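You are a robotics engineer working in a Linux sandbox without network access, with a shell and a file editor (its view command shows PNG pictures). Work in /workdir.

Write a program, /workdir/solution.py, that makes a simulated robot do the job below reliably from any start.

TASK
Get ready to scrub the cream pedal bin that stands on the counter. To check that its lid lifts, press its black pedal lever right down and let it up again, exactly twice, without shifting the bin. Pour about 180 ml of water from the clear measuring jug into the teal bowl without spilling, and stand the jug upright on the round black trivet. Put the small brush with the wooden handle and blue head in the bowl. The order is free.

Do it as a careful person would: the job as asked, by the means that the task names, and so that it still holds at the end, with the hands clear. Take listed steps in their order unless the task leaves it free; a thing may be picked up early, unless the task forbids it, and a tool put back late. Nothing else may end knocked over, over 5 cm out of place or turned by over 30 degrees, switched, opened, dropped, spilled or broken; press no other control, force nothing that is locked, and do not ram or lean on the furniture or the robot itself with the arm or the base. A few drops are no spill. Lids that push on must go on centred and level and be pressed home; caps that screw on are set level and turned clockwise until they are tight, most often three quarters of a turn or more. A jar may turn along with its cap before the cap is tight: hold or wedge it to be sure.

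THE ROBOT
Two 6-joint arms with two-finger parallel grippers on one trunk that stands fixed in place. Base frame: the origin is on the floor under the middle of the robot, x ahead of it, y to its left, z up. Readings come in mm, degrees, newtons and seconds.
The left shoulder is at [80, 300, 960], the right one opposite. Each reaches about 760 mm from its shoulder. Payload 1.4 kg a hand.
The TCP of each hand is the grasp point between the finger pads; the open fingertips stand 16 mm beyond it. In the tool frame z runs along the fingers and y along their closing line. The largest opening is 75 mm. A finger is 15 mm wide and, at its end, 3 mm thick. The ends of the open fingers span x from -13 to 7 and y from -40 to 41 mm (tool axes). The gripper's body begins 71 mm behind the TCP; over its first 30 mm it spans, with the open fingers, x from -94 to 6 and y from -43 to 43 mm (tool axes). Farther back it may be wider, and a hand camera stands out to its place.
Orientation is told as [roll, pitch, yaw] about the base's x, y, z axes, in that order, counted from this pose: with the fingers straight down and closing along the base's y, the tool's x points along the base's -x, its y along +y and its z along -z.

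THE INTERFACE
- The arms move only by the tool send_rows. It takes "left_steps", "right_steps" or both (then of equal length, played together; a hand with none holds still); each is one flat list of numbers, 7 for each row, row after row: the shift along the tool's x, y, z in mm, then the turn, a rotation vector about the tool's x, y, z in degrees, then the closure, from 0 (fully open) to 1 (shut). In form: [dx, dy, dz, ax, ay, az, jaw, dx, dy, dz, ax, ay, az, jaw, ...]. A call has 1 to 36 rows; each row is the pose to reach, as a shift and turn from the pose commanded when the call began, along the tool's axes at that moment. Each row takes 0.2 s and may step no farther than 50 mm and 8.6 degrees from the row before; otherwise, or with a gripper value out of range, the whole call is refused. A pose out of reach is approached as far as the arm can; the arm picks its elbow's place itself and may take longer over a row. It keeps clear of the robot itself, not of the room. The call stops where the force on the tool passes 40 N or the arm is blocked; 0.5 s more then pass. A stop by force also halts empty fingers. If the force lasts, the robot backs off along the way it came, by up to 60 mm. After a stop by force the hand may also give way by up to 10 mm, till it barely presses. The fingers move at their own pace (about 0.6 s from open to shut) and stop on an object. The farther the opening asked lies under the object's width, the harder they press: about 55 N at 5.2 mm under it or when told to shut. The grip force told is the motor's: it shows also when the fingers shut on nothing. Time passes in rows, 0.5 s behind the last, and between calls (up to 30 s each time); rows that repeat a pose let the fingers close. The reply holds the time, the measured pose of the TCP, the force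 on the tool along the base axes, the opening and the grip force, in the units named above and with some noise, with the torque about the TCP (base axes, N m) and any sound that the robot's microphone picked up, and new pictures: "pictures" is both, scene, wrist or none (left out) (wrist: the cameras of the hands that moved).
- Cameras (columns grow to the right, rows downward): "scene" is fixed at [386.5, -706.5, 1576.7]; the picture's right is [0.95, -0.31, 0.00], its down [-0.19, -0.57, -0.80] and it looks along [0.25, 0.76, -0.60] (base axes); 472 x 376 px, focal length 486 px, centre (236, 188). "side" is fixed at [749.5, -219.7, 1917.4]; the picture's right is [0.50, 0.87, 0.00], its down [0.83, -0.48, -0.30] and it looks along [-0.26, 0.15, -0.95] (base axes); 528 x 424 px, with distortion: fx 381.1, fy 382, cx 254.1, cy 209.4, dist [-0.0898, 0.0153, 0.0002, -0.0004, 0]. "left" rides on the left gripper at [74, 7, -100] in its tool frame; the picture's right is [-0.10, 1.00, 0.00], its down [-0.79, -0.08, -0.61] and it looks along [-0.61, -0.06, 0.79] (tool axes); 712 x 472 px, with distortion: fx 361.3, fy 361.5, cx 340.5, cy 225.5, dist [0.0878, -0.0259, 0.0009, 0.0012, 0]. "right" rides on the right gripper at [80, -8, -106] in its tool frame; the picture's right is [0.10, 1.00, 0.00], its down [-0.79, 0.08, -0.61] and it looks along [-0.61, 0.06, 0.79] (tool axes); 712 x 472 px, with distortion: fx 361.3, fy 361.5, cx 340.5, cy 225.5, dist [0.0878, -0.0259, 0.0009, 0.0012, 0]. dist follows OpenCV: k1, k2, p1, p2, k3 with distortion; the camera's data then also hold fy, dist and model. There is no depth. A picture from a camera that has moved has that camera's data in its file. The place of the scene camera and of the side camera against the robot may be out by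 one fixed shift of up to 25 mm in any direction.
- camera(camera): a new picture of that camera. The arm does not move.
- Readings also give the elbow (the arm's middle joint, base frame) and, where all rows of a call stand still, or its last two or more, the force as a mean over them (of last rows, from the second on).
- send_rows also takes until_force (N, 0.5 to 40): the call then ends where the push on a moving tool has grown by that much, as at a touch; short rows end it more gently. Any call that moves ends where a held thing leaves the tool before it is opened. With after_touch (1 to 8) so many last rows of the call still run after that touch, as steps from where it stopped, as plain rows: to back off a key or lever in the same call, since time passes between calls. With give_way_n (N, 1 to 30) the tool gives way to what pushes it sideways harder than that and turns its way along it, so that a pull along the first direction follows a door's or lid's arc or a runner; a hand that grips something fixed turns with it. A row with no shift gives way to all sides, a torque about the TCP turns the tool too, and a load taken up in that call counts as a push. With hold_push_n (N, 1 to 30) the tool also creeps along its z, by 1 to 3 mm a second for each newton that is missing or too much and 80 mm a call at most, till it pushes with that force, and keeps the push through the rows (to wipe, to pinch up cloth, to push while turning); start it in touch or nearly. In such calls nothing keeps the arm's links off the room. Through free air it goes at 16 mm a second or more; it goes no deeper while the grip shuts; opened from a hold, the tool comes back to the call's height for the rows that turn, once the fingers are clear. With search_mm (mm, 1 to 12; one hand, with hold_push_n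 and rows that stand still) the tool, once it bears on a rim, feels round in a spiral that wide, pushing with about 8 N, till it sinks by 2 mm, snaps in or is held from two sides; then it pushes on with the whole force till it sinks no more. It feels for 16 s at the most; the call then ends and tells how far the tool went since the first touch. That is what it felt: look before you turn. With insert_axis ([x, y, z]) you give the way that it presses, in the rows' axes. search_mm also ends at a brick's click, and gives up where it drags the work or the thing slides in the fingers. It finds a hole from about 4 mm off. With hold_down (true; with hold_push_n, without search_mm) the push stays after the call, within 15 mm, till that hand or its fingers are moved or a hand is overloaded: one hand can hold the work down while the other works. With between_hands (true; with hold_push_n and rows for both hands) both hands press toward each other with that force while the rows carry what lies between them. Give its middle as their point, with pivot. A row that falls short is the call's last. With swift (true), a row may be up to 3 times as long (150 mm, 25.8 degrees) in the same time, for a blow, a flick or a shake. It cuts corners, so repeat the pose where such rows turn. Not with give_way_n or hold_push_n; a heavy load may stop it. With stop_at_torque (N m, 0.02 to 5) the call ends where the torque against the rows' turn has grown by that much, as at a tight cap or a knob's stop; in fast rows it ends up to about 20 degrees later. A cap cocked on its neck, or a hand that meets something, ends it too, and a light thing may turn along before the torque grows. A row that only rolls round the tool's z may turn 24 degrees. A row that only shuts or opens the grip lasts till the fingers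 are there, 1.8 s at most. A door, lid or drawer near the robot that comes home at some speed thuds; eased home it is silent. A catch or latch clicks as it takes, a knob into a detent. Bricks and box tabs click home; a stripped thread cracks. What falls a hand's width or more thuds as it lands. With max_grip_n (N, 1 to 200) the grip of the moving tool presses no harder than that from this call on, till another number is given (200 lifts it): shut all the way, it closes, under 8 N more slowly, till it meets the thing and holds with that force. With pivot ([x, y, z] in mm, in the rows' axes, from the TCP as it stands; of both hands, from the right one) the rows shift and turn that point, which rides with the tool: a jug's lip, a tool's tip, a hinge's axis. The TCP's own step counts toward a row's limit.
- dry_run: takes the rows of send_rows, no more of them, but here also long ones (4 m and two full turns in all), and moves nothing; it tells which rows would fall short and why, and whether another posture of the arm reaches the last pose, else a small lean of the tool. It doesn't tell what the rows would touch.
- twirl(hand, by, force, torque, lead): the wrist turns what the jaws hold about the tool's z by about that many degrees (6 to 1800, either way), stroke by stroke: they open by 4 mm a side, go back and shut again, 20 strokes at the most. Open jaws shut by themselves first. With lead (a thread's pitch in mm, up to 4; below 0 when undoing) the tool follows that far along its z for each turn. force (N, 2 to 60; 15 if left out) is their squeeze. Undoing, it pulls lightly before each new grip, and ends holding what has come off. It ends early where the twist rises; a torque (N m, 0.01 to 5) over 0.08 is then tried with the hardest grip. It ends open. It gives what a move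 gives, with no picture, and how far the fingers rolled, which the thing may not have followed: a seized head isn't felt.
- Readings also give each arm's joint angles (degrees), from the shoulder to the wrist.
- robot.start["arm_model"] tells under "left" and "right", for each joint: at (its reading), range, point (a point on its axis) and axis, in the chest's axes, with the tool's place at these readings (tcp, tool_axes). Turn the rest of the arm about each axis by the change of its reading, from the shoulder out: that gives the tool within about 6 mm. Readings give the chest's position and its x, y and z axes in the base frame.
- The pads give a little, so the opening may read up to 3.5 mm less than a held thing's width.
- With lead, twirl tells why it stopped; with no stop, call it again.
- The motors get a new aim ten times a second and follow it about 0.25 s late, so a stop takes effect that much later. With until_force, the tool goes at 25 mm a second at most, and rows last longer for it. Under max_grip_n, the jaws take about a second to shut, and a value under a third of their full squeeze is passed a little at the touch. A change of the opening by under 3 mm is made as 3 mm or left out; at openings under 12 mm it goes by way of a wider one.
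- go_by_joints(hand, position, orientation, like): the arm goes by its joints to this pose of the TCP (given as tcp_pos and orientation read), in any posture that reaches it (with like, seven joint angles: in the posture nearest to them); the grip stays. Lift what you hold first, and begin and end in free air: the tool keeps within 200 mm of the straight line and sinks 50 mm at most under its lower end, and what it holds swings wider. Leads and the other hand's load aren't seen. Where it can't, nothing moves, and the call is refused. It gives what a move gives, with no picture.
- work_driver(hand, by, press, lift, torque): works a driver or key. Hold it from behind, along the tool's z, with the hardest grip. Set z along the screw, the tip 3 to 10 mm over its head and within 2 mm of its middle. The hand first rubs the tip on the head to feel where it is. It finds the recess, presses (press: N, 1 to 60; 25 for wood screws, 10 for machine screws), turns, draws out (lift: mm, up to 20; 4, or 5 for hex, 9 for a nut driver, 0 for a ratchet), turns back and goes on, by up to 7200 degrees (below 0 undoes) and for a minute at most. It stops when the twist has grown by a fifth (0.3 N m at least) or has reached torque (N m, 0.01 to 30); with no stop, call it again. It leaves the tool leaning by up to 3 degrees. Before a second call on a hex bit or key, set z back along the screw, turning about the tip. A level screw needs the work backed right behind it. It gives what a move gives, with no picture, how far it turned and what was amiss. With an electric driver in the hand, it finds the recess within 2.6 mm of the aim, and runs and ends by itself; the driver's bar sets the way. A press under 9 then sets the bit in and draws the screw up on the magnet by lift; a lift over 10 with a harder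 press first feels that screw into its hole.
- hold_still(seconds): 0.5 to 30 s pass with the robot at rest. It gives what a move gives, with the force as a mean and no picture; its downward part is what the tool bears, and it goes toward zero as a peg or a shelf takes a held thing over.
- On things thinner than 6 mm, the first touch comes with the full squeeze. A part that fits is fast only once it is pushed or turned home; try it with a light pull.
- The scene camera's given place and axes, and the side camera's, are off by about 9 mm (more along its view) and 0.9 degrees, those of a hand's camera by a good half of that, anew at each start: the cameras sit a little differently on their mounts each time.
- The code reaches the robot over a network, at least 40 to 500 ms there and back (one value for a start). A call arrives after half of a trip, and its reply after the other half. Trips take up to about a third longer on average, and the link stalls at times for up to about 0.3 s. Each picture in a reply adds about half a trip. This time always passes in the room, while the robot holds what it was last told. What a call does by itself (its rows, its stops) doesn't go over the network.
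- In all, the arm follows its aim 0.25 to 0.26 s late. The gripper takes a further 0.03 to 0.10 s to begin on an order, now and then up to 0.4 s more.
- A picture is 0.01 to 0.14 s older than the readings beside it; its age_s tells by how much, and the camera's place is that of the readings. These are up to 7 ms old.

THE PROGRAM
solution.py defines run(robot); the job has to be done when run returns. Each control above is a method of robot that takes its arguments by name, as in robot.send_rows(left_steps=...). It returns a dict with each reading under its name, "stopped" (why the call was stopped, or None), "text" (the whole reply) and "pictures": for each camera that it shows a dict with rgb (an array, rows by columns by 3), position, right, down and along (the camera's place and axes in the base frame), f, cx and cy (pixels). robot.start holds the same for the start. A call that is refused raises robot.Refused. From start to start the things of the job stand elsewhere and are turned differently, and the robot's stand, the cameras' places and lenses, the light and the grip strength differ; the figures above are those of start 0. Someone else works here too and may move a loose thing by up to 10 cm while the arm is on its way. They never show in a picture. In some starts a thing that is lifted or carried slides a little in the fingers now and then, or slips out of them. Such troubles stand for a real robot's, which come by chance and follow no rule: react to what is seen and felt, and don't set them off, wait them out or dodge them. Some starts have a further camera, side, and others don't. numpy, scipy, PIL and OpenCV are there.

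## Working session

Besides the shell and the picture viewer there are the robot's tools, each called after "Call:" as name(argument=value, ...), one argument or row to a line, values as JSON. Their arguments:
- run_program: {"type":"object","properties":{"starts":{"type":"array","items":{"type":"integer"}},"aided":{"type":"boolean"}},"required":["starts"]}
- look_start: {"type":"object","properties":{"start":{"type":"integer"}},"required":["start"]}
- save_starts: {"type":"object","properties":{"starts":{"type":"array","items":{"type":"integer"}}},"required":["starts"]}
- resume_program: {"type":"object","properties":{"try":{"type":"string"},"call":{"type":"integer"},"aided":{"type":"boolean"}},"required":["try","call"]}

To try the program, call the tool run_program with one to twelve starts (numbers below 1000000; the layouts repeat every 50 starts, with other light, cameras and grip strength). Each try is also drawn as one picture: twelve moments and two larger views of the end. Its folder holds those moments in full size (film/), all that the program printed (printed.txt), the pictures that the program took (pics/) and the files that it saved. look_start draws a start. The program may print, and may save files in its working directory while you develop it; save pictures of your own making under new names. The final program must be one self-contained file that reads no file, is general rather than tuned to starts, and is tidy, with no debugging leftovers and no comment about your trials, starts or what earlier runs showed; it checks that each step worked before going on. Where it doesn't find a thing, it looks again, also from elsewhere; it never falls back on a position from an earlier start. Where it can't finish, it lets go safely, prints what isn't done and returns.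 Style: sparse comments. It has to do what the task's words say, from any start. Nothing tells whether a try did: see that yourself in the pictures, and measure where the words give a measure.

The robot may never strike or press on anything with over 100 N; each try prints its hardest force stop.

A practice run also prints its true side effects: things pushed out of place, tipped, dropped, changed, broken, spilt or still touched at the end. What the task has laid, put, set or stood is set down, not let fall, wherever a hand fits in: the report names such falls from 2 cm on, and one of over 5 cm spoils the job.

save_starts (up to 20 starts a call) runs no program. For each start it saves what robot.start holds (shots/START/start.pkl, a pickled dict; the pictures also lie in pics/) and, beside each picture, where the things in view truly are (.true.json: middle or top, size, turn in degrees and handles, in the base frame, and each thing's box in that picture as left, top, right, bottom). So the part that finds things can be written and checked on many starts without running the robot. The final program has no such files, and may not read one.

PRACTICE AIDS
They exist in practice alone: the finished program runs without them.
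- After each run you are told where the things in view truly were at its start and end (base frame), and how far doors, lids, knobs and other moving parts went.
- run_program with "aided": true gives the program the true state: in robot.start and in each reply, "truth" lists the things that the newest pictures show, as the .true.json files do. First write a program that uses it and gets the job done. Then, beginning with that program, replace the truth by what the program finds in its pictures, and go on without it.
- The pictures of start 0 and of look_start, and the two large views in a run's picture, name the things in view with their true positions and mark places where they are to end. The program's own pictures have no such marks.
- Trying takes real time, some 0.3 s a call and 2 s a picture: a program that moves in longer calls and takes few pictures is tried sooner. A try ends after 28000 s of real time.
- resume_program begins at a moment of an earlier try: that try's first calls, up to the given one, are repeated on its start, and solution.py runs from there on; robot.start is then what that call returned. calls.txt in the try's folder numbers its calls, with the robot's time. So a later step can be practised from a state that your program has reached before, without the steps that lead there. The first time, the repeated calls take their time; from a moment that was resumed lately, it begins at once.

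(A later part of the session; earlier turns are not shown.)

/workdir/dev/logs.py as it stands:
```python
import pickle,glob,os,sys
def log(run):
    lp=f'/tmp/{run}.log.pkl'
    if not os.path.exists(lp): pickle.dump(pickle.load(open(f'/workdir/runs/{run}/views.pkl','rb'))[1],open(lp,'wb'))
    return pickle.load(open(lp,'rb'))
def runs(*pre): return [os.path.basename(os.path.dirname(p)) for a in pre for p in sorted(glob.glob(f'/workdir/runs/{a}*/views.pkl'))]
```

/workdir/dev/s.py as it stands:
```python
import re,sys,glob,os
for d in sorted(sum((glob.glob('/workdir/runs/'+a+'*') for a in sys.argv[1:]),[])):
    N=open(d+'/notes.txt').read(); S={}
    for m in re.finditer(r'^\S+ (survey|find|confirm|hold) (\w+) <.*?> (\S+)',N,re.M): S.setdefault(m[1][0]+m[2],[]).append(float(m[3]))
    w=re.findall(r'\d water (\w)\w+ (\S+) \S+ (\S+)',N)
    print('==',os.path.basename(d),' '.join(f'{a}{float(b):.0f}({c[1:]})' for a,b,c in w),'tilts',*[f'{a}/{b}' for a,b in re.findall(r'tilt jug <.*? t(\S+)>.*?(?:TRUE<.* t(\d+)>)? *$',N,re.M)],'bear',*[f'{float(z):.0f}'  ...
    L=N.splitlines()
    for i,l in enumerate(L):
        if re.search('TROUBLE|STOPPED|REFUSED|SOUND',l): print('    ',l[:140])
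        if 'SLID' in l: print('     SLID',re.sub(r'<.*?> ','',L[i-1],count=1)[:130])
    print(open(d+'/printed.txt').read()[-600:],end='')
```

Call:
run_program(
  starts=[351,354,355,356,364,366,367,372],
  aided=true,
)

```text
start 351: the program ran to its end; ended at 369 s after 169 calls; force stops 0; side effects: none; picture: runs/044_start351/film.png
truly, at the start (base frame, mm): pedal middle [570.0, 250.0, 954.0], turned to -0.0 degrees (shut 0.0, open 6.0); measuring jug middle [730.0, -165.0, 987.0], turned -90.0 degrees; teal bowl middle [630.0, 30.0, 949.0], turned -90.0 degrees; trivet top [551.0, -228.0, 933.0], turned -89.0 degrees; pastry brush middle [550.0, -48.0, 921.0], turned 0.0 degrees; trivet middle [551.0, -228.0, 924.0], turned -89.0 degrees; pedal bin middle [720.0, 250.0, 1087.0], turned -90.0 degrees; mushroom gills middle [571.0, -524.0, 940.0], turned -90.0 degrees; mushroom gills middle [590.0, -521.0, 940.0], turned -90.0 degrees; front right burner knob middle [574.0, 620.0, 848.0], turned to 0.0 degrees (shut 0.0, open 190.0); mushroom gills middle [609.0, -524.0, 940.0], turned -90.0 degrees; portobello mushroom middle [590.0, -550.0, 933.0], turned -90.0 degrees; mushroom gills middle [617.0, -534.0, 940.0], turned -90.0 degrees; top kitchen unit drawer middle [788.0, 244.0, 790.0], slid to 0.0 (shut 0.0, open 635.0); mushroom gills middle [618.0, -556.0, 940.0], turned -90.0 degrees; left pot cupboard door middle [517.0, -284.0, 518.0], turned to 0.0 degrees (shut 0.0, open 108.0)
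truly, at the end (base frame, mm): pedal middle [570.0, 250.0, 954.0], turned to -0.0 degrees (shut 0.0, open 6.0); measuring jug middle [563.0, -245.0, 1005.0], turned -70.0 degrees; teal bowl middle [630.0, 30.0, 949.0], turned -90.0 degrees; trivet top [551.0, -228.0, 933.0], turned -89.0 degrees; pastry brush middle [589.0, 44.0, 978.0], turned -19.0 degrees; mushroom gills middle [563.0, -534.0, 940.0], turned -90.0 degrees; mushroom gills middle [562.0, -556.0, 940.0], turned -90.0 degrees; mushroom gills middle [571.0, -524.0, 940.0], turned -90.0 degrees; mushroom gills middle [566.0, -572.0, 940.0], turned -90.0 degrees; mushroom gills middle [590.0, -521.0, 940.0], turned -90.0 degrees; mushroom stem middle [590.0, -550.0, 951.0], turned -90.0 degrees; mushroom gills middle [578.0, -578.0, 940.0], turned -90.0 degrees; portobello mushroom middle [590.0, -550.0, 933.0], turned -90.0 degrees; mushroom gills middle [609.0, -524.0, 940.0], turned -90.0 degrees; trivet middle [551.0, -228.0, 924.0], turned -89.0 degrees; mushroom gills middle [602.0, -578.0, 940.0], turned -90.0 degrees
truly, parts that move: pedal turns from 0 (shut) to 6 (open) degrees: -0 at the start, -0 to 6.5 on the way, -0 at the end; front right burner knob turns from 0 (shut) to 190 (open) degrees: 0 at the start, 0 to 0 on the way, 0 at the end; top kitchen unit drawer slides from 0 (shut) to 635 (open) mm: 0 at the start, 0 to 0 on the way, 0 at the end; left pot cupboard door turns from 0 (shut) to 108 (open) degrees: 0 at the start, 0 to 0 on the way, 0 at the end; pedal bin lid turns from 0 (shut) to 94 (open) degrees: -0 at the start, -0 to -0 on the way, -0 at the end; second kitchen unit drawer slides from 0 (shut) to 635 (open) mm: 0 at the start, 0 to 0 on the way, 0 at the end
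The bowl holds about 180 ml.

start 354: the program ran to its end; ended at 362 s after 188 calls; force stops 0; side effects: none; picture: runs/044_start354/film.png
truly, at the start (base frame, mm): pedal middle [520.0, 200.0, 954.0], turned to -0.0 degrees (shut 0.0, open 6.0); measuring jug middle [695.0, -240.0, 987.0], turned -89.0 degrees; teal bowl middle [580.0, -20.0, 949.0], turned -90.0 degrees; trivet top [486.0, -247.0, 933.0], turned -172.0 degrees; pastry brush middle [500.0, -98.0, 921.0], turned 0.0 degrees; trivet middle [486.0, -247.0, 924.0], turned -172.0 degrees; front right burner knob middle [524.0, 570.0, 848.0], turned to 0.0 degrees (shut 0.0, open 190.0); mushroom gills middle [521.0, -574.0, 940.0], turned -90.0 degrees; mushroom gills middle [513.0, -584.0, 940.0], turned -90.0 degrees; mushroom gills middle [540.0, -571.0, 940.0], turned -90.0 degrees; mushroom gills middle [512.0, -606.0, 940.0], turned -90.0 degrees; mushroom gills middle [559.0, -574.0, 940.0], turned -90.0 degrees; portobello mushroom middle [540.0, -600.0, 933.0], turned -90.0 degrees; mushroom stem middle [540.0, -600.0, 951.0], turned -90.0 degrees; mushroom gills middle [516.0, -622.0, 940.0], turned -90.0 degrees; mushroom gills middle [567.0, -584.0, 940.0], turned -90.0 degrees
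truly, at the end (base frame, mm): pedal middle [520.0, 200.0, 954.0], turned to -0.0 degrees (shut 0.0, open 6.0); measuring jug middle [504.0, -258.0, 1005.0], turned -52.0 degrees; teal bowl middle [580.0, -20.0, 949.0], turned -90.0 degrees; trivet top [486.0, -247.0, 933.0], turned -172.0 degrees; pastry brush middle [544.0, -43.0, 978.0], turned 30.0 degrees; mushroom gills middle [513.0, -584.0, 940.0], turned -90.0 degrees; mushroom gills middle [521.0, -574.0, 940.0], turned -90.0 degrees; mushroom gills middle [512.0, -606.0, 940.0], turned -90.0 degrees; mushroom gills middle [540.0, -571.0, 940.0], turned -90.0 degrees; trivet middle [486.0, -247.0, 924.0], turned -172.0 degrees; mushroom gills middle [516.0, -622.0, 940.0], turned -90.0 degrees; mushroom stem middle [540.0, -600.0, 951.0], turned -90.0 degrees; mushroom gills middle [559.0, -574.0, 940.0], turned -90.0 degrees; portobello mushroom middle [540.0, -600.0, 933.0], turned -90.0 degrees; mushroom gills middle [528.0, -628.0, 940.0], turned -90.0 degrees; mushroom gills middle [567.0, -584.0, 940.0], turned -90.0 degrees
truly, parts that move: pedal turns from 0 (shut) to 6 (open) degrees: -0 at the start, -0 to 6.5 on the way, -0 at the end; front right burner knob turns from 0 (shut) to 190 (open) degrees: 0 at the start, 0 to 0 on the way, 0 at the end; left pot cupboard door turns from 0 (shut) to 108 (open) degrees: 0 at the start, 0 to 0 on the way, 0 at the end; pedal bin lid turns from 0 (shut) to 94 (open) degrees: -0 at the start, -0 to -0 on the way, -0 at the end; top kitchen unit drawer slides from 0 (shut) to 635 (open) mm: 0 at the start, 0 to 0 on the way, 0 at the end; second kitchen unit drawer slides from 0 (shut) to 635 (open) mm: 0 at the start, 0 to 0 on the way, 0 at the end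; back right burner knob turns from 0 (shut) to 190 (open) degrees: 0 at the start, 0 to 0 on the way, 0 at the end
The bowl holds about 177 ml.

start 355: the program ran to its end; ended at 489 s after 232 calls; force stops 0; side effects: none; picture: runs/044_start355/film.png
truly, at the start (base frame, mm): pedal middle [570.0, 250.0, 954.0], turned to -0.0 degrees (shut 0.0, open 6.0); measuring jug middle [735.0, -267.0, 987.0], turned 97.0 degrees; teal bowl middle [630.0, 30.0, 949.0], turned -90.0 degrees; trivet top [560.0, -190.0, 933.0], turned -90.0 degrees; pastry brush middle [550.0, -48.0, 921.0], turned 0.0 degrees; trivet middle [560.0, -190.0, 924.0], turned -90.0 degrees; pedal bin middle [720.0, 250.0, 1087.0], turned -90.0 degrees; mushroom gills middle [571.0, -524.0, 940.0], turned -90.0 degrees; mushroom gills middle [563.0, -534.0, 940.0], turned -90.0 degrees; mushroom gills middle [590.0, -521.0, 940.0], turned -90.0 degrees; mushroom gills middle [562.0, -556.0, 940.0], turned -90.0 degrees; front right burner knob middle [574.0, 620.0, 848.0], turned to 0.0 degrees (shut 0.0, open 190.0); mushroom gills middle [609.0, -524.0, 940.0], turned -90.0 degrees; mushroom gills middle [566.0, -572.0, 940.0], turned -90.0 degrees; portobello mushroom middle [590.0, -550.0, 933.0], turned -90.0 degrees; mushroom stem middle [590.0, -550.0, 951.0], turned -90.0 degrees
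truly, at the end (base frame, mm): pedal middle [570.0, 250.0, 954.0], turned to -0.0 degrees (shut 0.0, open 6.0); measuring jug middle [548.0, -189.0, 1005.0], turned 138.0 degrees; teal bowl middle [601.0, 71.0, 949.0], turned -89.0 degrees; trivet top [560.0, -190.0, 933.0], turned -90.0 degrees; pastry brush middle [558.0, 87.0, 977.0], turned -20.0 degrees; mushroom gills middle [563.0, -534.0, 940.0], turned -90.0 degrees; mushroom gills middle [562.0, -556.0, 940.0], turned -90.0 degrees; mushroom gills middle [571.0, -524.0, 940.0], turned -90.0 degrees; mushroom gills middle [566.0, -572.0, 940.0], turned -90.0 degrees; mushroom gills middle [590.0, -521.0, 940.0], turned -90.0 degrees; mushroom stem middle [590.0, -550.0, 951.0], turned -90.0 degrees; mushroom gills middle [578.0, -578.0, 940.0], turned -90.0 degrees; portobello mushroom middle [590.0, -550.0, 933.0], turned -90.0 degrees; mushroom gills middle [609.0, -524.0, 940.0], turned -90.0 degrees; mushroom gills middle [602.0, -578.0, 940.0], turned -90.0 degrees; mushroom gills middle [617.0, -534.0, 940.0], turned -90.0 degrees
truly, parts that move: pedal turns from 0 (shut) to 6 (open) degrees: -0 at the start, -0 to 6.5 on the way, -0 at the end; front right burner knob turns from 0 (shut) to 190 (open) degrees: 0 at the start, 0 to 0 on the way, 0 at the end; pedal bin lid turns from 0 (shut) to 94 (open) degrees: -0 at the start, -0 to -0 on the way, -0 at the end; top kitchen unit drawer slides from 0 (shut) to 635 (open) mm: 0 at the start, 0 to 0 on the way, 0 at the end; second kitchen unit drawer slides from 0 (shut) to 635 (open) mm: 0 at the start, 0 to 0 on the way, 0 at the end
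The bowl holds about 182 ml.

start 356: the program ran to its end; ended at 455 s after 195 calls; force stops 0; side effects: none; picture: runs/044_start356/film.png
truly, at the start (base frame, mm): pedal middle [570.0, 250.0, 954.0], turned to -0.0 degrees (shut 0.0, open 6.0); measuring jug middle [730.0, -165.0, 987.0], turned -90.0 degrees; teal bowl middle [630.0, 30.0, 949.0], turned -90.0 degrees; trivet top [547.0, -199.0, 933.0], turned -169.0 degrees; pastry brush middle [550.0, -48.0, 921.0], turned 0.0 degrees; trivet middle [547.0, -199.0, 924.0], turned -169.0 degrees; pedal bin middle [720.0, 250.0, 1087.0], turned -90.0 degrees; mushroom gills middle [571.0, -524.0, 940.0], turned -90.0 degrees; mushroom gills middle [563.0, -534.0, 940.0], turned -90.0 degrees; mushroom gills middle [590.0, -521.0, 940.0], turned -90.0 degrees; mushroom gills middle [562.0, -556.0, 940.0], turned -90.0 degrees; front right burner knob middle [574.0, 620.0, 848.0], turned to 0.0 degrees (shut 0.0, open 190.0); mushroom gills middle [609.0, -524.0, 940.0], turned -90.0 degrees; mushroom gills middle [566.0, -572.0, 940.0], turned -90.0 degrees; portobello mushroom middle [590.0, -550.0, 933.0], turned -90.0 degrees; mushroom stem middle [590.0, -550.0, 951.0], turned -90.0 degrees
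truly, at the end (base frame, mm): pedal middle [570.0, 250.0, 954.0], turned to -0.0 degrees (shut 0.0, open 6.0); measuring jug middle [556.0, -216.0, 1005.0], turned -71.0 degrees; teal bowl middle [630.0, 30.0, 949.0], turned -90.0 degrees; trivet top [547.0, -199.0, 933.0], turned -169.0 degrees; pastry brush middle [591.0, 53.0, 977.0], turned -29.0 degrees; mushroom gills middle [563.0, -534.0, 940.0], turned -90.0 degrees; mushroom gills middle [562.0, -556.0, 940.0], turned -90.0 degrees; mushroom gills middle [571.0, -524.0, 940.0], turned -90.0 degrees; mushroom gills middle [566.0, -572.0, 940.0], turned -90.0 degrees; mushroom gills middle [590.0, -521.0, 940.0], turned -90.0 degrees; mushroom stem middle [590.0, -550.0, 951.0], turned -90.0 degrees; mushroom gills middle [578.0, -578.0, 940.0], turned -90.0 degrees; portobello mushroom middle [590.0, -550.0, 933.0], turned -90.0 degrees; mushroom gills middle [609.0, -524.0, 940.0], turned -90.0 degrees; mushroom gills middle [602.0, -578.0, 940.0], turned -90.0 degrees; mushroom gills middle [617.0, -534.0, 940.0], turned -90.0 degrees
truly, parts that move: pedal turns from 0 (shut) to 6 (open) degrees: -0 at the start, -0 to 6.5 on the way, -0 at the end; front right burner knob turns from 0 (shut) to 190 (open) degrees: 0 at the start, 0 to 0 on the way, 0 at the end; pedal bin lid turns from 0 (shut) to 94 (open) degrees: -0 at the start, -0 to -0 on the way, -0 at the end; top kitchen unit drawer slides from 0 (shut) to 635 (open) mm: 0 at the start, 0 to 0 on the way, 0 at the end; second kitchen unit drawer slides from 0 (shut) to 635 (open) mm: 0 at the start, 0 to 0 on the way, 0 at the end
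The bowl holds about 177 ml.

start 364: the program ran to its end; ended at 402 s after 167 calls; force stops 0; side effects: none; picture: runs/044_start364/film.png
truly, at the start (base frame, mm): pedal middle [470.0, 250.0, 954.0], turned to -0.0 degrees (shut 0.0, open 6.0); measuring jug middle [630.0, -165.0, 987.0], turned -90.0 degrees; teal bowl middle [530.0, 30.0, 949.0], turned -90.0 degrees; trivet top [457.0, -211.0, 933.0], turned -175.0 degrees; pastry brush middle [450.0, -48.0, 921.0], turned 0.0 degrees; trivet middle [457.0, -211.0, 924.0], turned -175.0 degrees; pedal bin middle [620.0, 250.0, 1087.0], turned -90.0 degrees; front right burner knob middle [474.0, 620.0, 848.0], turned to 0.0 degrees (shut 0.0, open 190.0); top kitchen unit drawer middle [688.0, 244.0, 790.0], slid to 0.0 (shut 0.0, open 635.0); left pot cupboard door middle [417.0, -284.0, 518.0], turned to 0.0 degrees (shut 0.0, open 108.0)
truly, at the end (base frame, mm): pedal middle [470.0, 250.0, 954.0], turned to -0.0 degrees (shut 0.0, open 6.0); measuring jug middle [475.0, -223.0, 1005.0], turned -49.0 degrees; teal bowl middle [530.0, 30.0, 949.0], turned -90.0 degrees; trivet top [457.0, -211.0, 933.0], turned -175.0 degrees; pastry brush middle [490.0, 8.0, 977.0], turned 30.0 degrees; mushroom gills middle [463.0, -534.0, 940.0], turned -90.0 degrees; mushroom gills middle [471.0, -524.0, 940.0], turned -90.0 degrees; mushroom gills middle [462.0, -556.0, 940.0], turned -90.0 degrees; mushroom gills middle [490.0, -521.0, 940.0], turned -90.0 degrees; mushroom gills middle [466.0, -572.0, 940.0], turned -90.0 degrees; mushroom stem middle [490.0, -550.0, 951.0], turned -90.0 degrees; portobello mushroom middle [490.0, -550.0, 933.0], turned -90.0 degrees; mushroom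 gills middle [509.0, -524.0, 940.0], turned -90.0 degrees; mushroom gills middle [478.0, -578.0, 940.0], turned -90.0 degrees; mushroom gills middle [517.0, -534.0, 940.0], turned -90.0 degrees; mushroom gills middle [502.0, -578.0, 940.0], turned -90.0 degrees
truly, parts that move: pedal turns from 0 (shut) to 6 (open) degrees: -0 at the start, -0 to 6.5 on the way, -0 at the end; front right burner knob turns from 0 (shut) to 190 (open) degrees: 0 at the start, 0 to 0 on the way, 0 at the end; top kitchen unit drawer slides from 0 (shut) to 635 (open) mm: 0 at the start, 0 to 0 on the way, 0 at the end; left pot cupboard door turns from 0 (shut) to 108 (open) degrees: 0 at the start, 0 to 0 on the way, 0 at the end; pedal bin lid turns from 0 (shut) to 94 (open) degrees: -0 at the start, -0 to -0 on the way, -0 at the end; second kitchen unit drawer slides from 0 (shut) to 635 (open) mm: 0 at the start, 0 to 0 on the way, 0 at the end; kitchen scale tare button slides from 0 (shut) to 2 (open) mm: -0 at the start, -0 to -0 on the way, -0 at the end; kitchen timer dial turns from 0 (shut) to 355 (open) degrees: 0 at the start, 0 to 0 on the way, 0 at the end
The bowl holds about 183 ml.

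start 366: the program ran to its end; ended at 435 s after 211 calls; force stops 0; side effects: none; picture: runs/044_start366/film.png
truly, at the start (base frame, mm): pedal middle [470.0, 200.0, 954.0], turned to -0.0 degrees (shut 0.0, open 6.0); measuring jug middle [630.0, -215.0, 987.0], turned -90.0 degrees; teal bowl middle [530.0, -20.0, 949.0], turned -90.0 degrees; trivet top [443.0, -289.0, 933.0], turned 0.0 degrees; pastry brush middle [450.0, -98.0, 921.0], turned 0.0 degrees; mushroom gills middle [463.0, -584.0, 940.0], turned -90.0 degrees; mushroom gills middle [471.0, -574.0, 940.0], turned -90.0 degrees; mushroom gills middle [462.0, -606.0, 940.0], turned -90.0 degrees; trivet middle [443.0, -289.0, 924.0], turned 0.0 degrees; mushroom gills middle [490.0, -571.0, 940.0], turned -90.0 degrees; mushroom gills middle [466.0, -622.0, 940.0], turned -90.0 degrees; mushroom stem middle [490.0, -600.0, 951.0], turned -90.0 degrees; portobello mushroom middle [490.0, -600.0, 933.0], turned -90.0 degrees; mushroom gills middle [509.0, -574.0, 940.0], turned -90.0 degrees; mushroom gills middle [478.0, -628.0, 940.0], turned -90.0 degrees; mushroom gills middle [517.0, -584.0, 940.0], turned -90.0 degrees
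truly, at the end (base frame, mm): pedal middle [470.0, 200.0, 954.0], turned to -0.0 degrees (shut 0.0, open 6.0); measuring jug middle [460.0, -302.0, 1005.0], turned -53.0 degrees; teal bowl middle [530.0, -20.0, 949.0], turned -90.0 degrees; trivet top [443.0, -289.0, 933.0], turned 0.0 degrees; pastry brush middle [491.0, -42.0, 977.0], turned 30.0 degrees; mushroom gills middle [463.0, -584.0, 940.0], turned -90.0 degrees; mushroom gills middle [471.0, -574.0, 940.0], turned -90.0 degrees; trivet middle [443.0, -289.0, 924.0], turned 0.0 degrees; mushroom gills middle [462.0, -606.0, 940.0], turned -90.0 degrees; mushroom gills middle [490.0, -571.0, 940.0], turned -90.0 degrees; mushroom stem middle [490.0, -600.0, 951.0], turned -90.0 degrees; mushroom gills middle [466.0, -622.0, 940.0], turned -90.0 degrees; mushroom gills middle [509.0, -574.0, 940.0], turned -90.0 degrees; portobello mushroom middle [490.0, -600.0, 933.0], turned -90.0 degrees; mushroom gills middle [478.0, -628.0, 940.0], turned -90.0 degrees; mushroom gills middle [517.0, -584.0, 940.0], turned -90.0 degrees
truly, parts that move: pedal turns from 0 (shut) to 6 (open) degrees: -0 at the start, -0 to 6.5 on the way, -0 at the end; pedal bin lid turns from 0 (shut) to 94 (open) degrees: -0 at the start, -0 to -0 on the way, -0 at the end; front right burner knob turns from 0 (shut) to 190 (open) degrees: 0 at the start, 0 to 0 on the way, 0 at the end; back right burner knob turns from 0 (shut) to 190 (open) degrees: 0 at the start, 0 to 0 on the way, 0 at the end; top kitchen unit drawer slides from 0 (shut) to 635 (open) mm: 0 at the start, 0 to 0 on the way, 0 at the end; kitchen timer dial turns from 0 (shut) to 355 (open) degrees: 0 at the start, 0 to 0 on the way, 0 at the end; left pot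 cupboard door turns from 0 (shut) to 108 (open) degrees: 0 at the start, 0 to 0 on the way, 0 at the end
The bowl holds about 171 ml.

start 367: the program ran to its end; ended at 493 s after 221 calls; force stops 0; side effects: none; picture: runs/044_start367/film.png
truly, at the start (base frame, mm): pedal middle [570.0, 250.0, 954.0], turned to -0.0 degrees (shut 0.0, open 6.0); measuring jug middle [728.0, -207.0, 987.0], turned -95.0 degrees; teal bowl middle [630.0, 30.0, 949.0], turned -90.0 degrees; trivet top [534.0, -174.0, 933.0], turned -1.0 degrees; pastry brush middle [550.0, -48.0, 921.0], turned 0.0 degrees; trivet middle [534.0, -174.0, 924.0], turned -1.0 degrees; pedal bin middle [720.0, 250.0, 1087.0], turned -90.0 degrees; mushroom gills middle [571.0, -524.0, 940.0], turned -90.0 degrees; mushroom gills middle [563.0, -534.0, 940.0], turned -90.0 degrees; mushroom gills middle [590.0, -521.0, 940.0], turned -90.0 degrees; mushroom gills middle [562.0, -556.0, 940.0], turned -90.0 degrees; front right burner knob middle [574.0, 620.0, 848.0], turned to 0.0 degrees (shut 0.0, open 190.0); mushroom gills middle [609.0, -524.0, 940.0], turned -90.0 degrees; mushroom gills middle [566.0, -572.0, 940.0], turned -90.0 degrees; portobello mushroom middle [590.0, -550.0, 933.0], turned -90.0 degrees; mushroom stem middle [590.0, -550.0, 951.0], turned -90.0 degrees
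truly, at the end (base frame, mm): pedal middle [570.0, 250.0, 954.0], turned to -0.0 degrees (shut 0.0, open 6.0); measuring jug middle [551.0, -195.0, 1005.0], turned -39.0 degrees; teal bowl middle [539.0, 47.0, 949.0], turned -88.0 degrees; trivet top [534.0, -174.0, 933.0], turned -1.0 degrees; pastry brush middle [501.0, 70.0, 977.0], turned -30.0 degrees; mushroom gills middle [563.0, -534.0, 940.0], turned -90.0 degrees; mushroom gills middle [562.0, -556.0, 940.0], turned -90.0 degrees; mushroom gills middle [571.0, -524.0, 940.0], turned -90.0 degrees; mushroom gills middle [566.0, -572.0, 940.0], turned -90.0 degrees; mushroom gills middle [590.0, -521.0, 940.0], turned -90.0 degrees; mushroom stem middle [590.0, -550.0, 951.0], turned -90.0 degrees; mushroom gills middle [578.0, -578.0, 940.0], turned -90.0 degrees; portobello mushroom middle [590.0, -550.0, 933.0], turned -90.0 degrees; mushroom gills middle [609.0, -524.0, 940.0], turned -90.0 degrees; mushroom gills middle [602.0, -578.0, 940.0], turned -90.0 degrees; mushroom gills middle [617.0, -534.0, 940.0], turned -90.0 degrees
truly, parts that move: pedal turns from 0 (shut) to 6 (open) degrees: -0 at the start, -0 to 6.5 on the way, -0 at the end; front right burner knob turns from 0 (shut) to 190 (open) degrees: 0 at the start, 0 to 0 on the way, 0 at the end; pedal bin lid turns from 0 (shut) to 94 (open) degrees: -0 at the start, -0 to -0 on the way, -0 at the end; top kitchen unit drawer slides from 0 (shut) to 635 (open) mm: 0 at the start, 0 to 0 on the way, 0 at the end; second kitchen unit drawer slides from 0 (shut) to 635 (open) mm: 0 at the start, 0 to 0 on the way, 0 at the end
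The bowl holds about 178 ml.

start 372: the program ran to its end; ended at 405 s after 142 calls; force stops 0; side effects: none; picture: runs/044_start372/film.png
truly, at the start (base frame, mm): pedal middle [470.0, 250.0, 954.0], turned to -0.0 degrees (shut 0.0, open 6.0); measuring jug middle [645.0, -181.0, 987.0], turned -95.0 degrees; teal bowl middle [530.0, 30.0, 949.0], turned -90.0 degrees; trivet top [444.0, -248.0, 933.0], turned -4.0 degrees; pastry brush middle [450.0, -48.0, 921.0], turned 0.0 degrees; trivet middle [444.0, -248.0, 924.0], turned -4.0 degrees; mushroom gills middle [463.0, -534.0, 940.0], turned -90.0 degrees; mushroom gills middle [471.0, -524.0, 940.0], turned -90.0 degrees; mushroom gills middle [462.0, -556.0, 940.0], turned -90.0 degrees; mushroom gills middle [490.0, -521.0, 940.0], turned -90.0 degrees; mushroom gills middle [466.0, -572.0, 940.0], turned -90.0 degrees; mushroom gills middle [509.0, -524.0, 940.0], turned -90.0 degrees; portobello mushroom middle [490.0, -550.0, 933.0], turned -90.0 degrees; mushroom stem middle [490.0, -550.0, 951.0], turned -90.0 degrees; mushroom gills middle [478.0, -578.0, 940.0], turned -90.0 degrees; mushroom gills middle [517.0, -534.0, 940.0], turned -90.0 degrees
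truly, at the end (base frame, mm): pedal middle [470.0, 250.0, 954.0], turned to -0.0 degrees (shut 0.0, open 6.0); measuring jug middle [461.0, -263.0, 1005.0], turned -61.0 degrees; teal bowl middle [530.0, 30.0, 949.0], turned -90.0 degrees; trivet top [444.0, -248.0, 933.0], turned -4.0 degrees; pastry brush middle [491.0, 52.0, 977.0], turned -29.0 degrees; mushroom gills middle [463.0, -534.0, 940.0], turned -90.0 degrees; mushroom gills middle [471.0, -524.0, 940.0], turned -90.0 degrees; mushroom gills middle [462.0, -556.0, 940.0], turned -90.0 degrees; mushroom gills middle [490.0, -521.0, 940.0], turned -90.0 degrees; mushroom gills middle [466.0, -572.0, 940.0], turned -90.0 degrees; mushroom stem middle [490.0, -550.0, 951.0], turned -90.0 degrees; portobello mushroom middle [490.0, -550.0, 933.0], turned -90.0 degrees; mushroom gills middle [509.0, -524.0, 940.0], turned -90.0 degrees; mushroom gills middle [478.0, -578.0, 940.0], turned -90.0 degrees; trivet middle [444.0, -248.0, 924.0], turned -4.0 degrees; mushroom gills middle [517.0, -534.0, 940.0], turned -90.0 degrees
truly, parts that move: pedal turns from 0 (shut) to 6 (open) degrees: -0 at the start, -0 to 6.5 on the way, -0 at the end; pedal bin lid turns from 0 (shut) to 94 (open) degrees: -0 at the start, -0 to -0 on the way, -0 at the end; top kitchen unit drawer slides from 0 (shut) to 635 (open) mm: 0 at the start, 0 to 0 on the way, 0 at the end; second kitchen unit drawer slides from 0 (shut) to 635 (open) mm: 0 at the start, 0 to 0 on the way, 0 at the end; back right burner knob turns from 0 (shut) to 190 (open) degrees: 0 at the start, 0 to 0 on the way, 0 at the end
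The bowl holds about 176 ml.
```

```bash
cd /workdir && python dev/s.py 044 | cut -c1-170 | awk '{k=$0; sub(/^ *[0-9]+\/[0-9]+ /,"",k); if(k!=p) print; p=k}'
```

```text
== 044_start351 j233(.29) j61(.28) b180(.55) tilts 74.8/75 77.6/78 bear -1 -28 11 -1 -28 8 low: hjug0.23 cpu 98 time 368.7 
The bowl holds about 180 ml.
== 044_start354 j262(.32) j89(.32) b177(.47) tilts 71.9/72 74.1/74 bear -1 -28 9 -1 -28 9 low: hjug0.23 cpu 104 time 361.8 
The bowl holds about 177 ml.
== 044_start355 j283(.33) j104(.35) b182(.57) tilts 70.2/71 72.3/73 bear -2 -29 5 -2 -30 9 low: sjug0.28 cpu 123 time 488.8 
     SLID 143/24 hold jug 0.30 0 [-0.98 8.5 -9.5] [4.0 0.90 0.17] TRUE<454 152 944 y-27 t2>
     SLID 164/28 hold jug 0.35 0.20 [-0.63 10.3 -19.2] [-0.61 0.35 2.2] TRUE<550 -187 1032 y155 t10>
The bowl holds about 182 ml.
== 044_start356 j239(.28) j62(.30) b177(.55) tilts 74.3/75 76.7/77 bear -2 -29 8 -2 -29 7 low: hjug0.26 cpu 99 time 454.9 
The bowl holds about 177 ml.
== 044_start364 j233(.29) j59(.27) b183(.53) tilts 74.6/75 77.4/78 bear -2 -29 9 -1 -29 9 low: hjug0.25 cbrush0.2 cpu 113 time 402.0 
     123/39 TROUBLE the brush is no longer where it was 
The bowl holds about 183 ml.
== 044_start366 j248(.30) j71(.36) b171(.55) tilts 72.9/74 75.8/77 bear -2 -29 8 -2 -29 8 low: fbin0.25 hjug0.24 cbrush0.06 cpu 122 time 434.6 
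     163/41 TROUBLE the brush is no longer where it was 
The bowl holds about 171 ml.
== 044_start367 j299(.30) j115(.29) b178(.45) tilts 69.0/70 70.9/71 bear -1 -28 6 -1 -29 8 low: fbowl0.23 hjug0.27 hbrush0.26 cpu 108 time 492.3 
     SLID 159/30 hold jug 0.32 0 [0.27 -1.4 -2.0] [-3.8 -0.55 0.79] TRUE<541 -185 958 y140 t2>
The bowl holds about 178 ml.
== 044_start372 j242(.32) j69(.35) b176(.58) tilts 73.8/74 76.4/77 bear -2 -30 7 -2 -29 9 low: hjug0.27 cpu 97 time 404.8 
The bowl holds about 176 ml.
```

```bash
cd /workdir; ls; ls dev | head -100; cat dev/t72.py
```

```text
dev
pics
runs
shots
solution.py
start0
view
ba.py
ba_004_start0.pkl
ba_004_start2.pkl
ba_004_start5.pkl
ba_004_start8.pkl
base.py
bfind.py
build.sh
cal_004_start0.pkl
cal_004_start2.pkl
cal_004_start5.pkl
cal_004_start8.pkl
cal_008_0.pkl
cal_008_2.pkl
cal_008_24.pkl
cal_008_26.pkl
cal_008_27.pkl
cal_008_8.pkl
cand.pkl
dump.py
e1.py
e10.py
e11.py
e12.py
e13.py
e14.py
e15.py
e16.py
e2.py
e3.py
e4.py
e5.py
e6.py
e7.py
e8.py
e9.py
ed.py
final.py
fmt.py
inh.py
inhand.pkl
kin.py
lg.py
lib.py
logs.py
m1.txt
m2.txt
mkfind.py
mock.py
mock2.py
mock3.py
mock4.py
mont.py
moves.py
mp.py
n.sh
p.py
parts
parts_014
parts_019
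parts_028
parts_031
parts_032
parts_034
parts_035
parts_038
parts_039
parts_043
replay.py
s.py
s.sh
slip105.pkl
spy.py
summ.py
t1.py
t10.py
t11.py
t12.py
t13.py
t14.py
t15.py
t16.py
t17.py
t18.py
t19.py
t2.py
t20.py
t21.py
t22.py
t23.py
t24.py
t25.py
t26.py
t27.py
t28.py
t29.py
t3.py
t30.py
t31.py
t32.py
from logs import *
L=log(sys.argv[1]); h=sys.argv[4]; name=sys.argv[5]
for i in range(int(sys.argv[2]),int(sys.argv[3])):
    n,k,r=L[i]
    if n=='camera': print(i+1,'cam'); continue
    j=[x for x in r.get('truth') or [] if name in x['name'] and 'centre' in x]
    print(i+1,n[:4],k.get('hand','')[:1],r.get('t'),r.get(h+'_tcp_pos'),r.get(h+'_width'),r.get(h+'_gripper_force'),*['%.0f,%.0f,%.0f y%.0f t%.0f'%(*x['centre'],x['yaw'],x['tilt']) for x in j], r.get('stopped') or '', r.get('sound') or '')
```

```bash
cd /workdir; cat runs/044_start355/notes.txt | cut -c1-200 | head -80
```

```text
0/-1 STEP any of the job 
24/9 calibrate [-0.68 0.15 -0.54 -1.1 0.50 0.81 -4.3 -0.45 1.9] [-0.33 -0.16 -0.07 1.5 0.86 -3.9 4.3 0.45 0.31] 2368 695 
24/9 survey bin <724.2 244.9 915.3 y-0.6 t0.0> 0.38 
24/9 survey bowl <632.6 25.6 915.4 y-0.0 t0.0> 0.38 TRUE<630 30 949 y-90 t0>
24/9 survey trivet <560.1 -192.9 914.8 y92.4 t0.0> 0.44 TRUE<560 -190 924 y-90 t0>
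24/9 survey brush <623.5 -52.1 915.1 y-0.5 t0.0> 0.38 TRUE<624 -48 916 y0 t0>
24/9 survey jug <738.2 -287.1 913.8 y-82.4 t0.0> 0.28 TRUE<737 -283 915 y-83 t0>
24/9 STEP pressing the pedal twice 
24/9 look_at bin left 1.4 
24/9 route left 0 [141.6 134.1] 2 
26/10 relocate left [-0.01 -0.11 0.03 0.01 0.10 0.15] 195 137 0.17 [-0.31 0.31 0.41] 
26/10 look_at bin right 1.3 
26/10 route right 0 [139.8 82.5] 2 
28/11 relocate right [-0.26 -0.03 -0.01 0.03 -0.21 -0.12] 51 8 0.29 [1.5 -1.9 0.28] 
28/11 find bin <725.8 244.7 914.9 y-0.4 t0.0> 0.40 [0.52 0.30 0.33 0.45] TRUE<720 250 1087 y-90 t0>
28/11 route left 0 [84.9 43.9] 2 
33/12 relocate left [0.10 -0.06 0.08 0.02 -0.04 -0.02] 63 11 0.31 [-0.33 0.53 -0.14] 
33/12 confirm bin <727.0 244.6 915.0 y-0.4 t0.0> 0.37 1.3 [0.42 0.22 0.35 0.51] TRUE<720 250 1087 y-90 t0>
33/12 approach bin <726.1 244.7 915.2 y-0.3 t0.0> TRUE<720 250 1087 y-90 t0>
35/13 relocate left [-0.21 -0.19 0.08 0.12 0.09 -0.02] 120 78 0.18 [-0.92 -1.2 0.74] 
35/13 confirm bin <725.9 244.3 915.6 y-0.4 t0.0> 0.40 0.71 [0.44 0.30 0.33 0.53] TRUE<720 250 1087 y-90 t0>
35/13 approach bin <726.1 244.4 915.5 y-0.4 t0.0> TRUE<720 250 1087 y-90 t0>
38/13 bear [1 4] [-0.42 0.48 -2.1] [0.00] 
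39/13 bear [28.1 4] [0.16 0.13 -29.3] [6.5] 
40/13 bear [-9.9 0] [0.27 0.48 4.7] [-0.00] 
44/13 bear [1 4] [-2.6 1.1 -1.7] [0.00] 
45/13 bear [27.7 4] [-3.3 0.84 -29.5] [6.5] 
46/13 bear [-10.3 0] [0.03 0.30 9.1] [-0.00] 
47/13 STEP pouring 180 ml into the bowl 
47/13 look_at bowl right 1.2 
47/13 route right 0 [41.5 49.2] 2 
49/14 relocate right [0.15 0.03 0.02 -0.02 0.07 -0.03] 84 7 0.24 [-0.51 1.1 -0.32] 
49/14 look_at bowl left 1.1 
49/14 route left 0 [63.1 41.8] 2 
51/15 relocate left [0.26 0.01 -0.02 -0.11 0.22 0.00] 87 3 0.21 [0.79 1.7 0.10] 
51/15 find bowl <603.2 67.7 916.4 y0.0 t0.0> 0.35 [0.39 0.40 0.27 0.33] TRUE<601 71 949 y-89 t0>
51/15 look_at bowl right 1.00 
51/15 route right 4 [41.6 93.0] 3 
53/16 relocate right [0.04 0.14 0.04 -0.23 -0.06 0.15] 347 201 0.22 [0.66 1.1 -0.76] 
53/16 look_at bowl left 1.0 
53/16 route left 0 [62.3 38.7] 2 
55/17 relocate left [0.02 -0.03 -0.04 0.18 -0.14 -0.05] 96 34 0.26 [-0.52 0.20 0.39] 
55/17 find bowl <603.0 67.7 916.4 y0.0 t0.0> 0.36 [0.39 0.43 0.28 0.34] TRUE<601 71 949 y-89 t0>
55/17 look_at jug right 1.3 
55/17 route right 5 [39.7 50.5] 3 
57/18 relocate right [0.33 -0.01 -0.03 -0.01 0.16 -0.01] 152 12 0.21 [-1.2 2.6 0.20] 
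57/18 look_at jug right 1.2 
57/18 route right 0 [50.5 91.8] 2 
59/19 relocate right [-0.14 -0.10 -0.04 0.17 -0.09 0.02] 89 31 0.23 [-0.73 -0.99 0.83] 
59/19 find jug <738.5 -286.7 913.5 y-82.0 t0.0> 0.38 [0.38 0.33 0.70 0.20 0.04 0.99 -0.00] TRUE<737 -283 915 y-83 t0>
59/19 water jug 282.8 40.0 0.33 0.14 10.0 
59/19 take_jug right 68.0 1.0 16.4 
59/19 take_jug right 78.0 1.0 3.7 
59/19 route right 0 [92.2 47.6] 2 
63/20 relocate right [-0.28 0.02 -0.03 0.07 0.10 -0.07] 157 32 0.22 [0.27 -2.1 -0.08] 
63/20 confirm jug <739.4 -287.1 913.9 y-82.9 t0.0> 0.30 2.5 [0.37 0.27 0.00 0.40 0.13 1.0 -0.10] TRUE<737 -283 915 y-83 t0>
63/20 approach jug <737.8 -286.5 913.8 y-83.3 t0.0> TRUE<737 -283 915 y-83 t0>
66/21 relocate right [-0.13 -0.10 -0.11 0.17 0.08 -0.02] 226 18 0.21 [0.10 -1.1 1.2] 
66/21 confirm jug <738.3 -285.7 913.9 y-83.8 t0.0> 0.35 1.8 [0.43 0.29 0.00 0.37 0.10 1.2 0.11] TRUE<737 -283 915 y-83 t0>
66/21 approach jug <739.0 -286.3 914.0 y-83.5 t0.0> TRUE<737 -283 915 y-83 t0>
71/21 gripped jug 9.6 <-94.8 -8.8 81.9 y-87.8 t111.9> TRUE<737 -283 916 y-83 t1>
83/22 hold jug <728.2 -285.0 943.4 y-83.1 t2.2> 0.37 0.37 [0.60 -2.3 -0.41] [1.3 1.1 1.9] TRUE<724 -284 943 y-83 t2>
83/22 pour <-0.0 -0.0 0.0 y-30.0 t0.0> 26.1 
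83/22 look_at bowl left 0.72 
83/22 route left 0 [52.0 143.7] 2 
85/23 relocate left [-0.00 0.25 -0.07 -0.23 -0.06 0.22] 479 281 0.18 [2.0 0.52 -0.46] 
85/23 confirm bowl <603.1 67.4 915.4 y0.0 t0.0> 0.39 1.1 [0.51 0.40 0.32 0.34] TRUE<601 71 949 y-89 t0>
87/23 route right 10 [33.8 37.0] 5 
143/24 hold jug <461.8 163.0 944.1 y-29.9 t3.8> 0.30 0 [-0.98 8.5 -9.5] [4.0 0.90 0.17] TRUE<454 152 944 y-27 t2>
143/24 SLID 
147/24 look_at bowl left 0.38 
147/24 route left 0 [48.6 45.7] 2 
149/25 relocate: few 39 
149/25 confirm bowl <604.7 65.5 914.6 y0.0 t0.0> 0.33 2.6 [0.43 0.35 0.24 0.32] TRUE<601 71 949 y-89 t0>
151/26 hold jug <448.1 156.5 1000.5 y-29.4 t50.9> 0.35 0.35 [-0.75 6.4 -11.8] [4.9 0.34 0.62] TRUE<482 127 1058 y154 t51>
151/26 look_at bowl left 0.22 
152/27 relocate left [-0.01 -0.01 0.02 -0.02 -0.02 0.16] 72 26 0.21 [0.34 0.07 -0.02] 
152/27 confirm bowl <605.4 64.6 914.2 y0.0 t0.0> 0.31 3.8 [0.32 0.38 0.24 0.30] TRUE<601 71 949 y-89 t0>
155/27 tilt jug <455.0 153.5 1025.5 y-31.3 t70.2> <452.9 154.1 1028.1 y-30.0 t70.3> 152.9 129.9 TRUE<503 116 1065 y156 t71>
157/27 tilt jug <456.1 153.2 1031.3 y-30.3 t72.3> <453.9 153.6 1032.7 y-30.0 t72.5> 179.7 103.1 TRUE<506 115 1068 y158 t73>
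```

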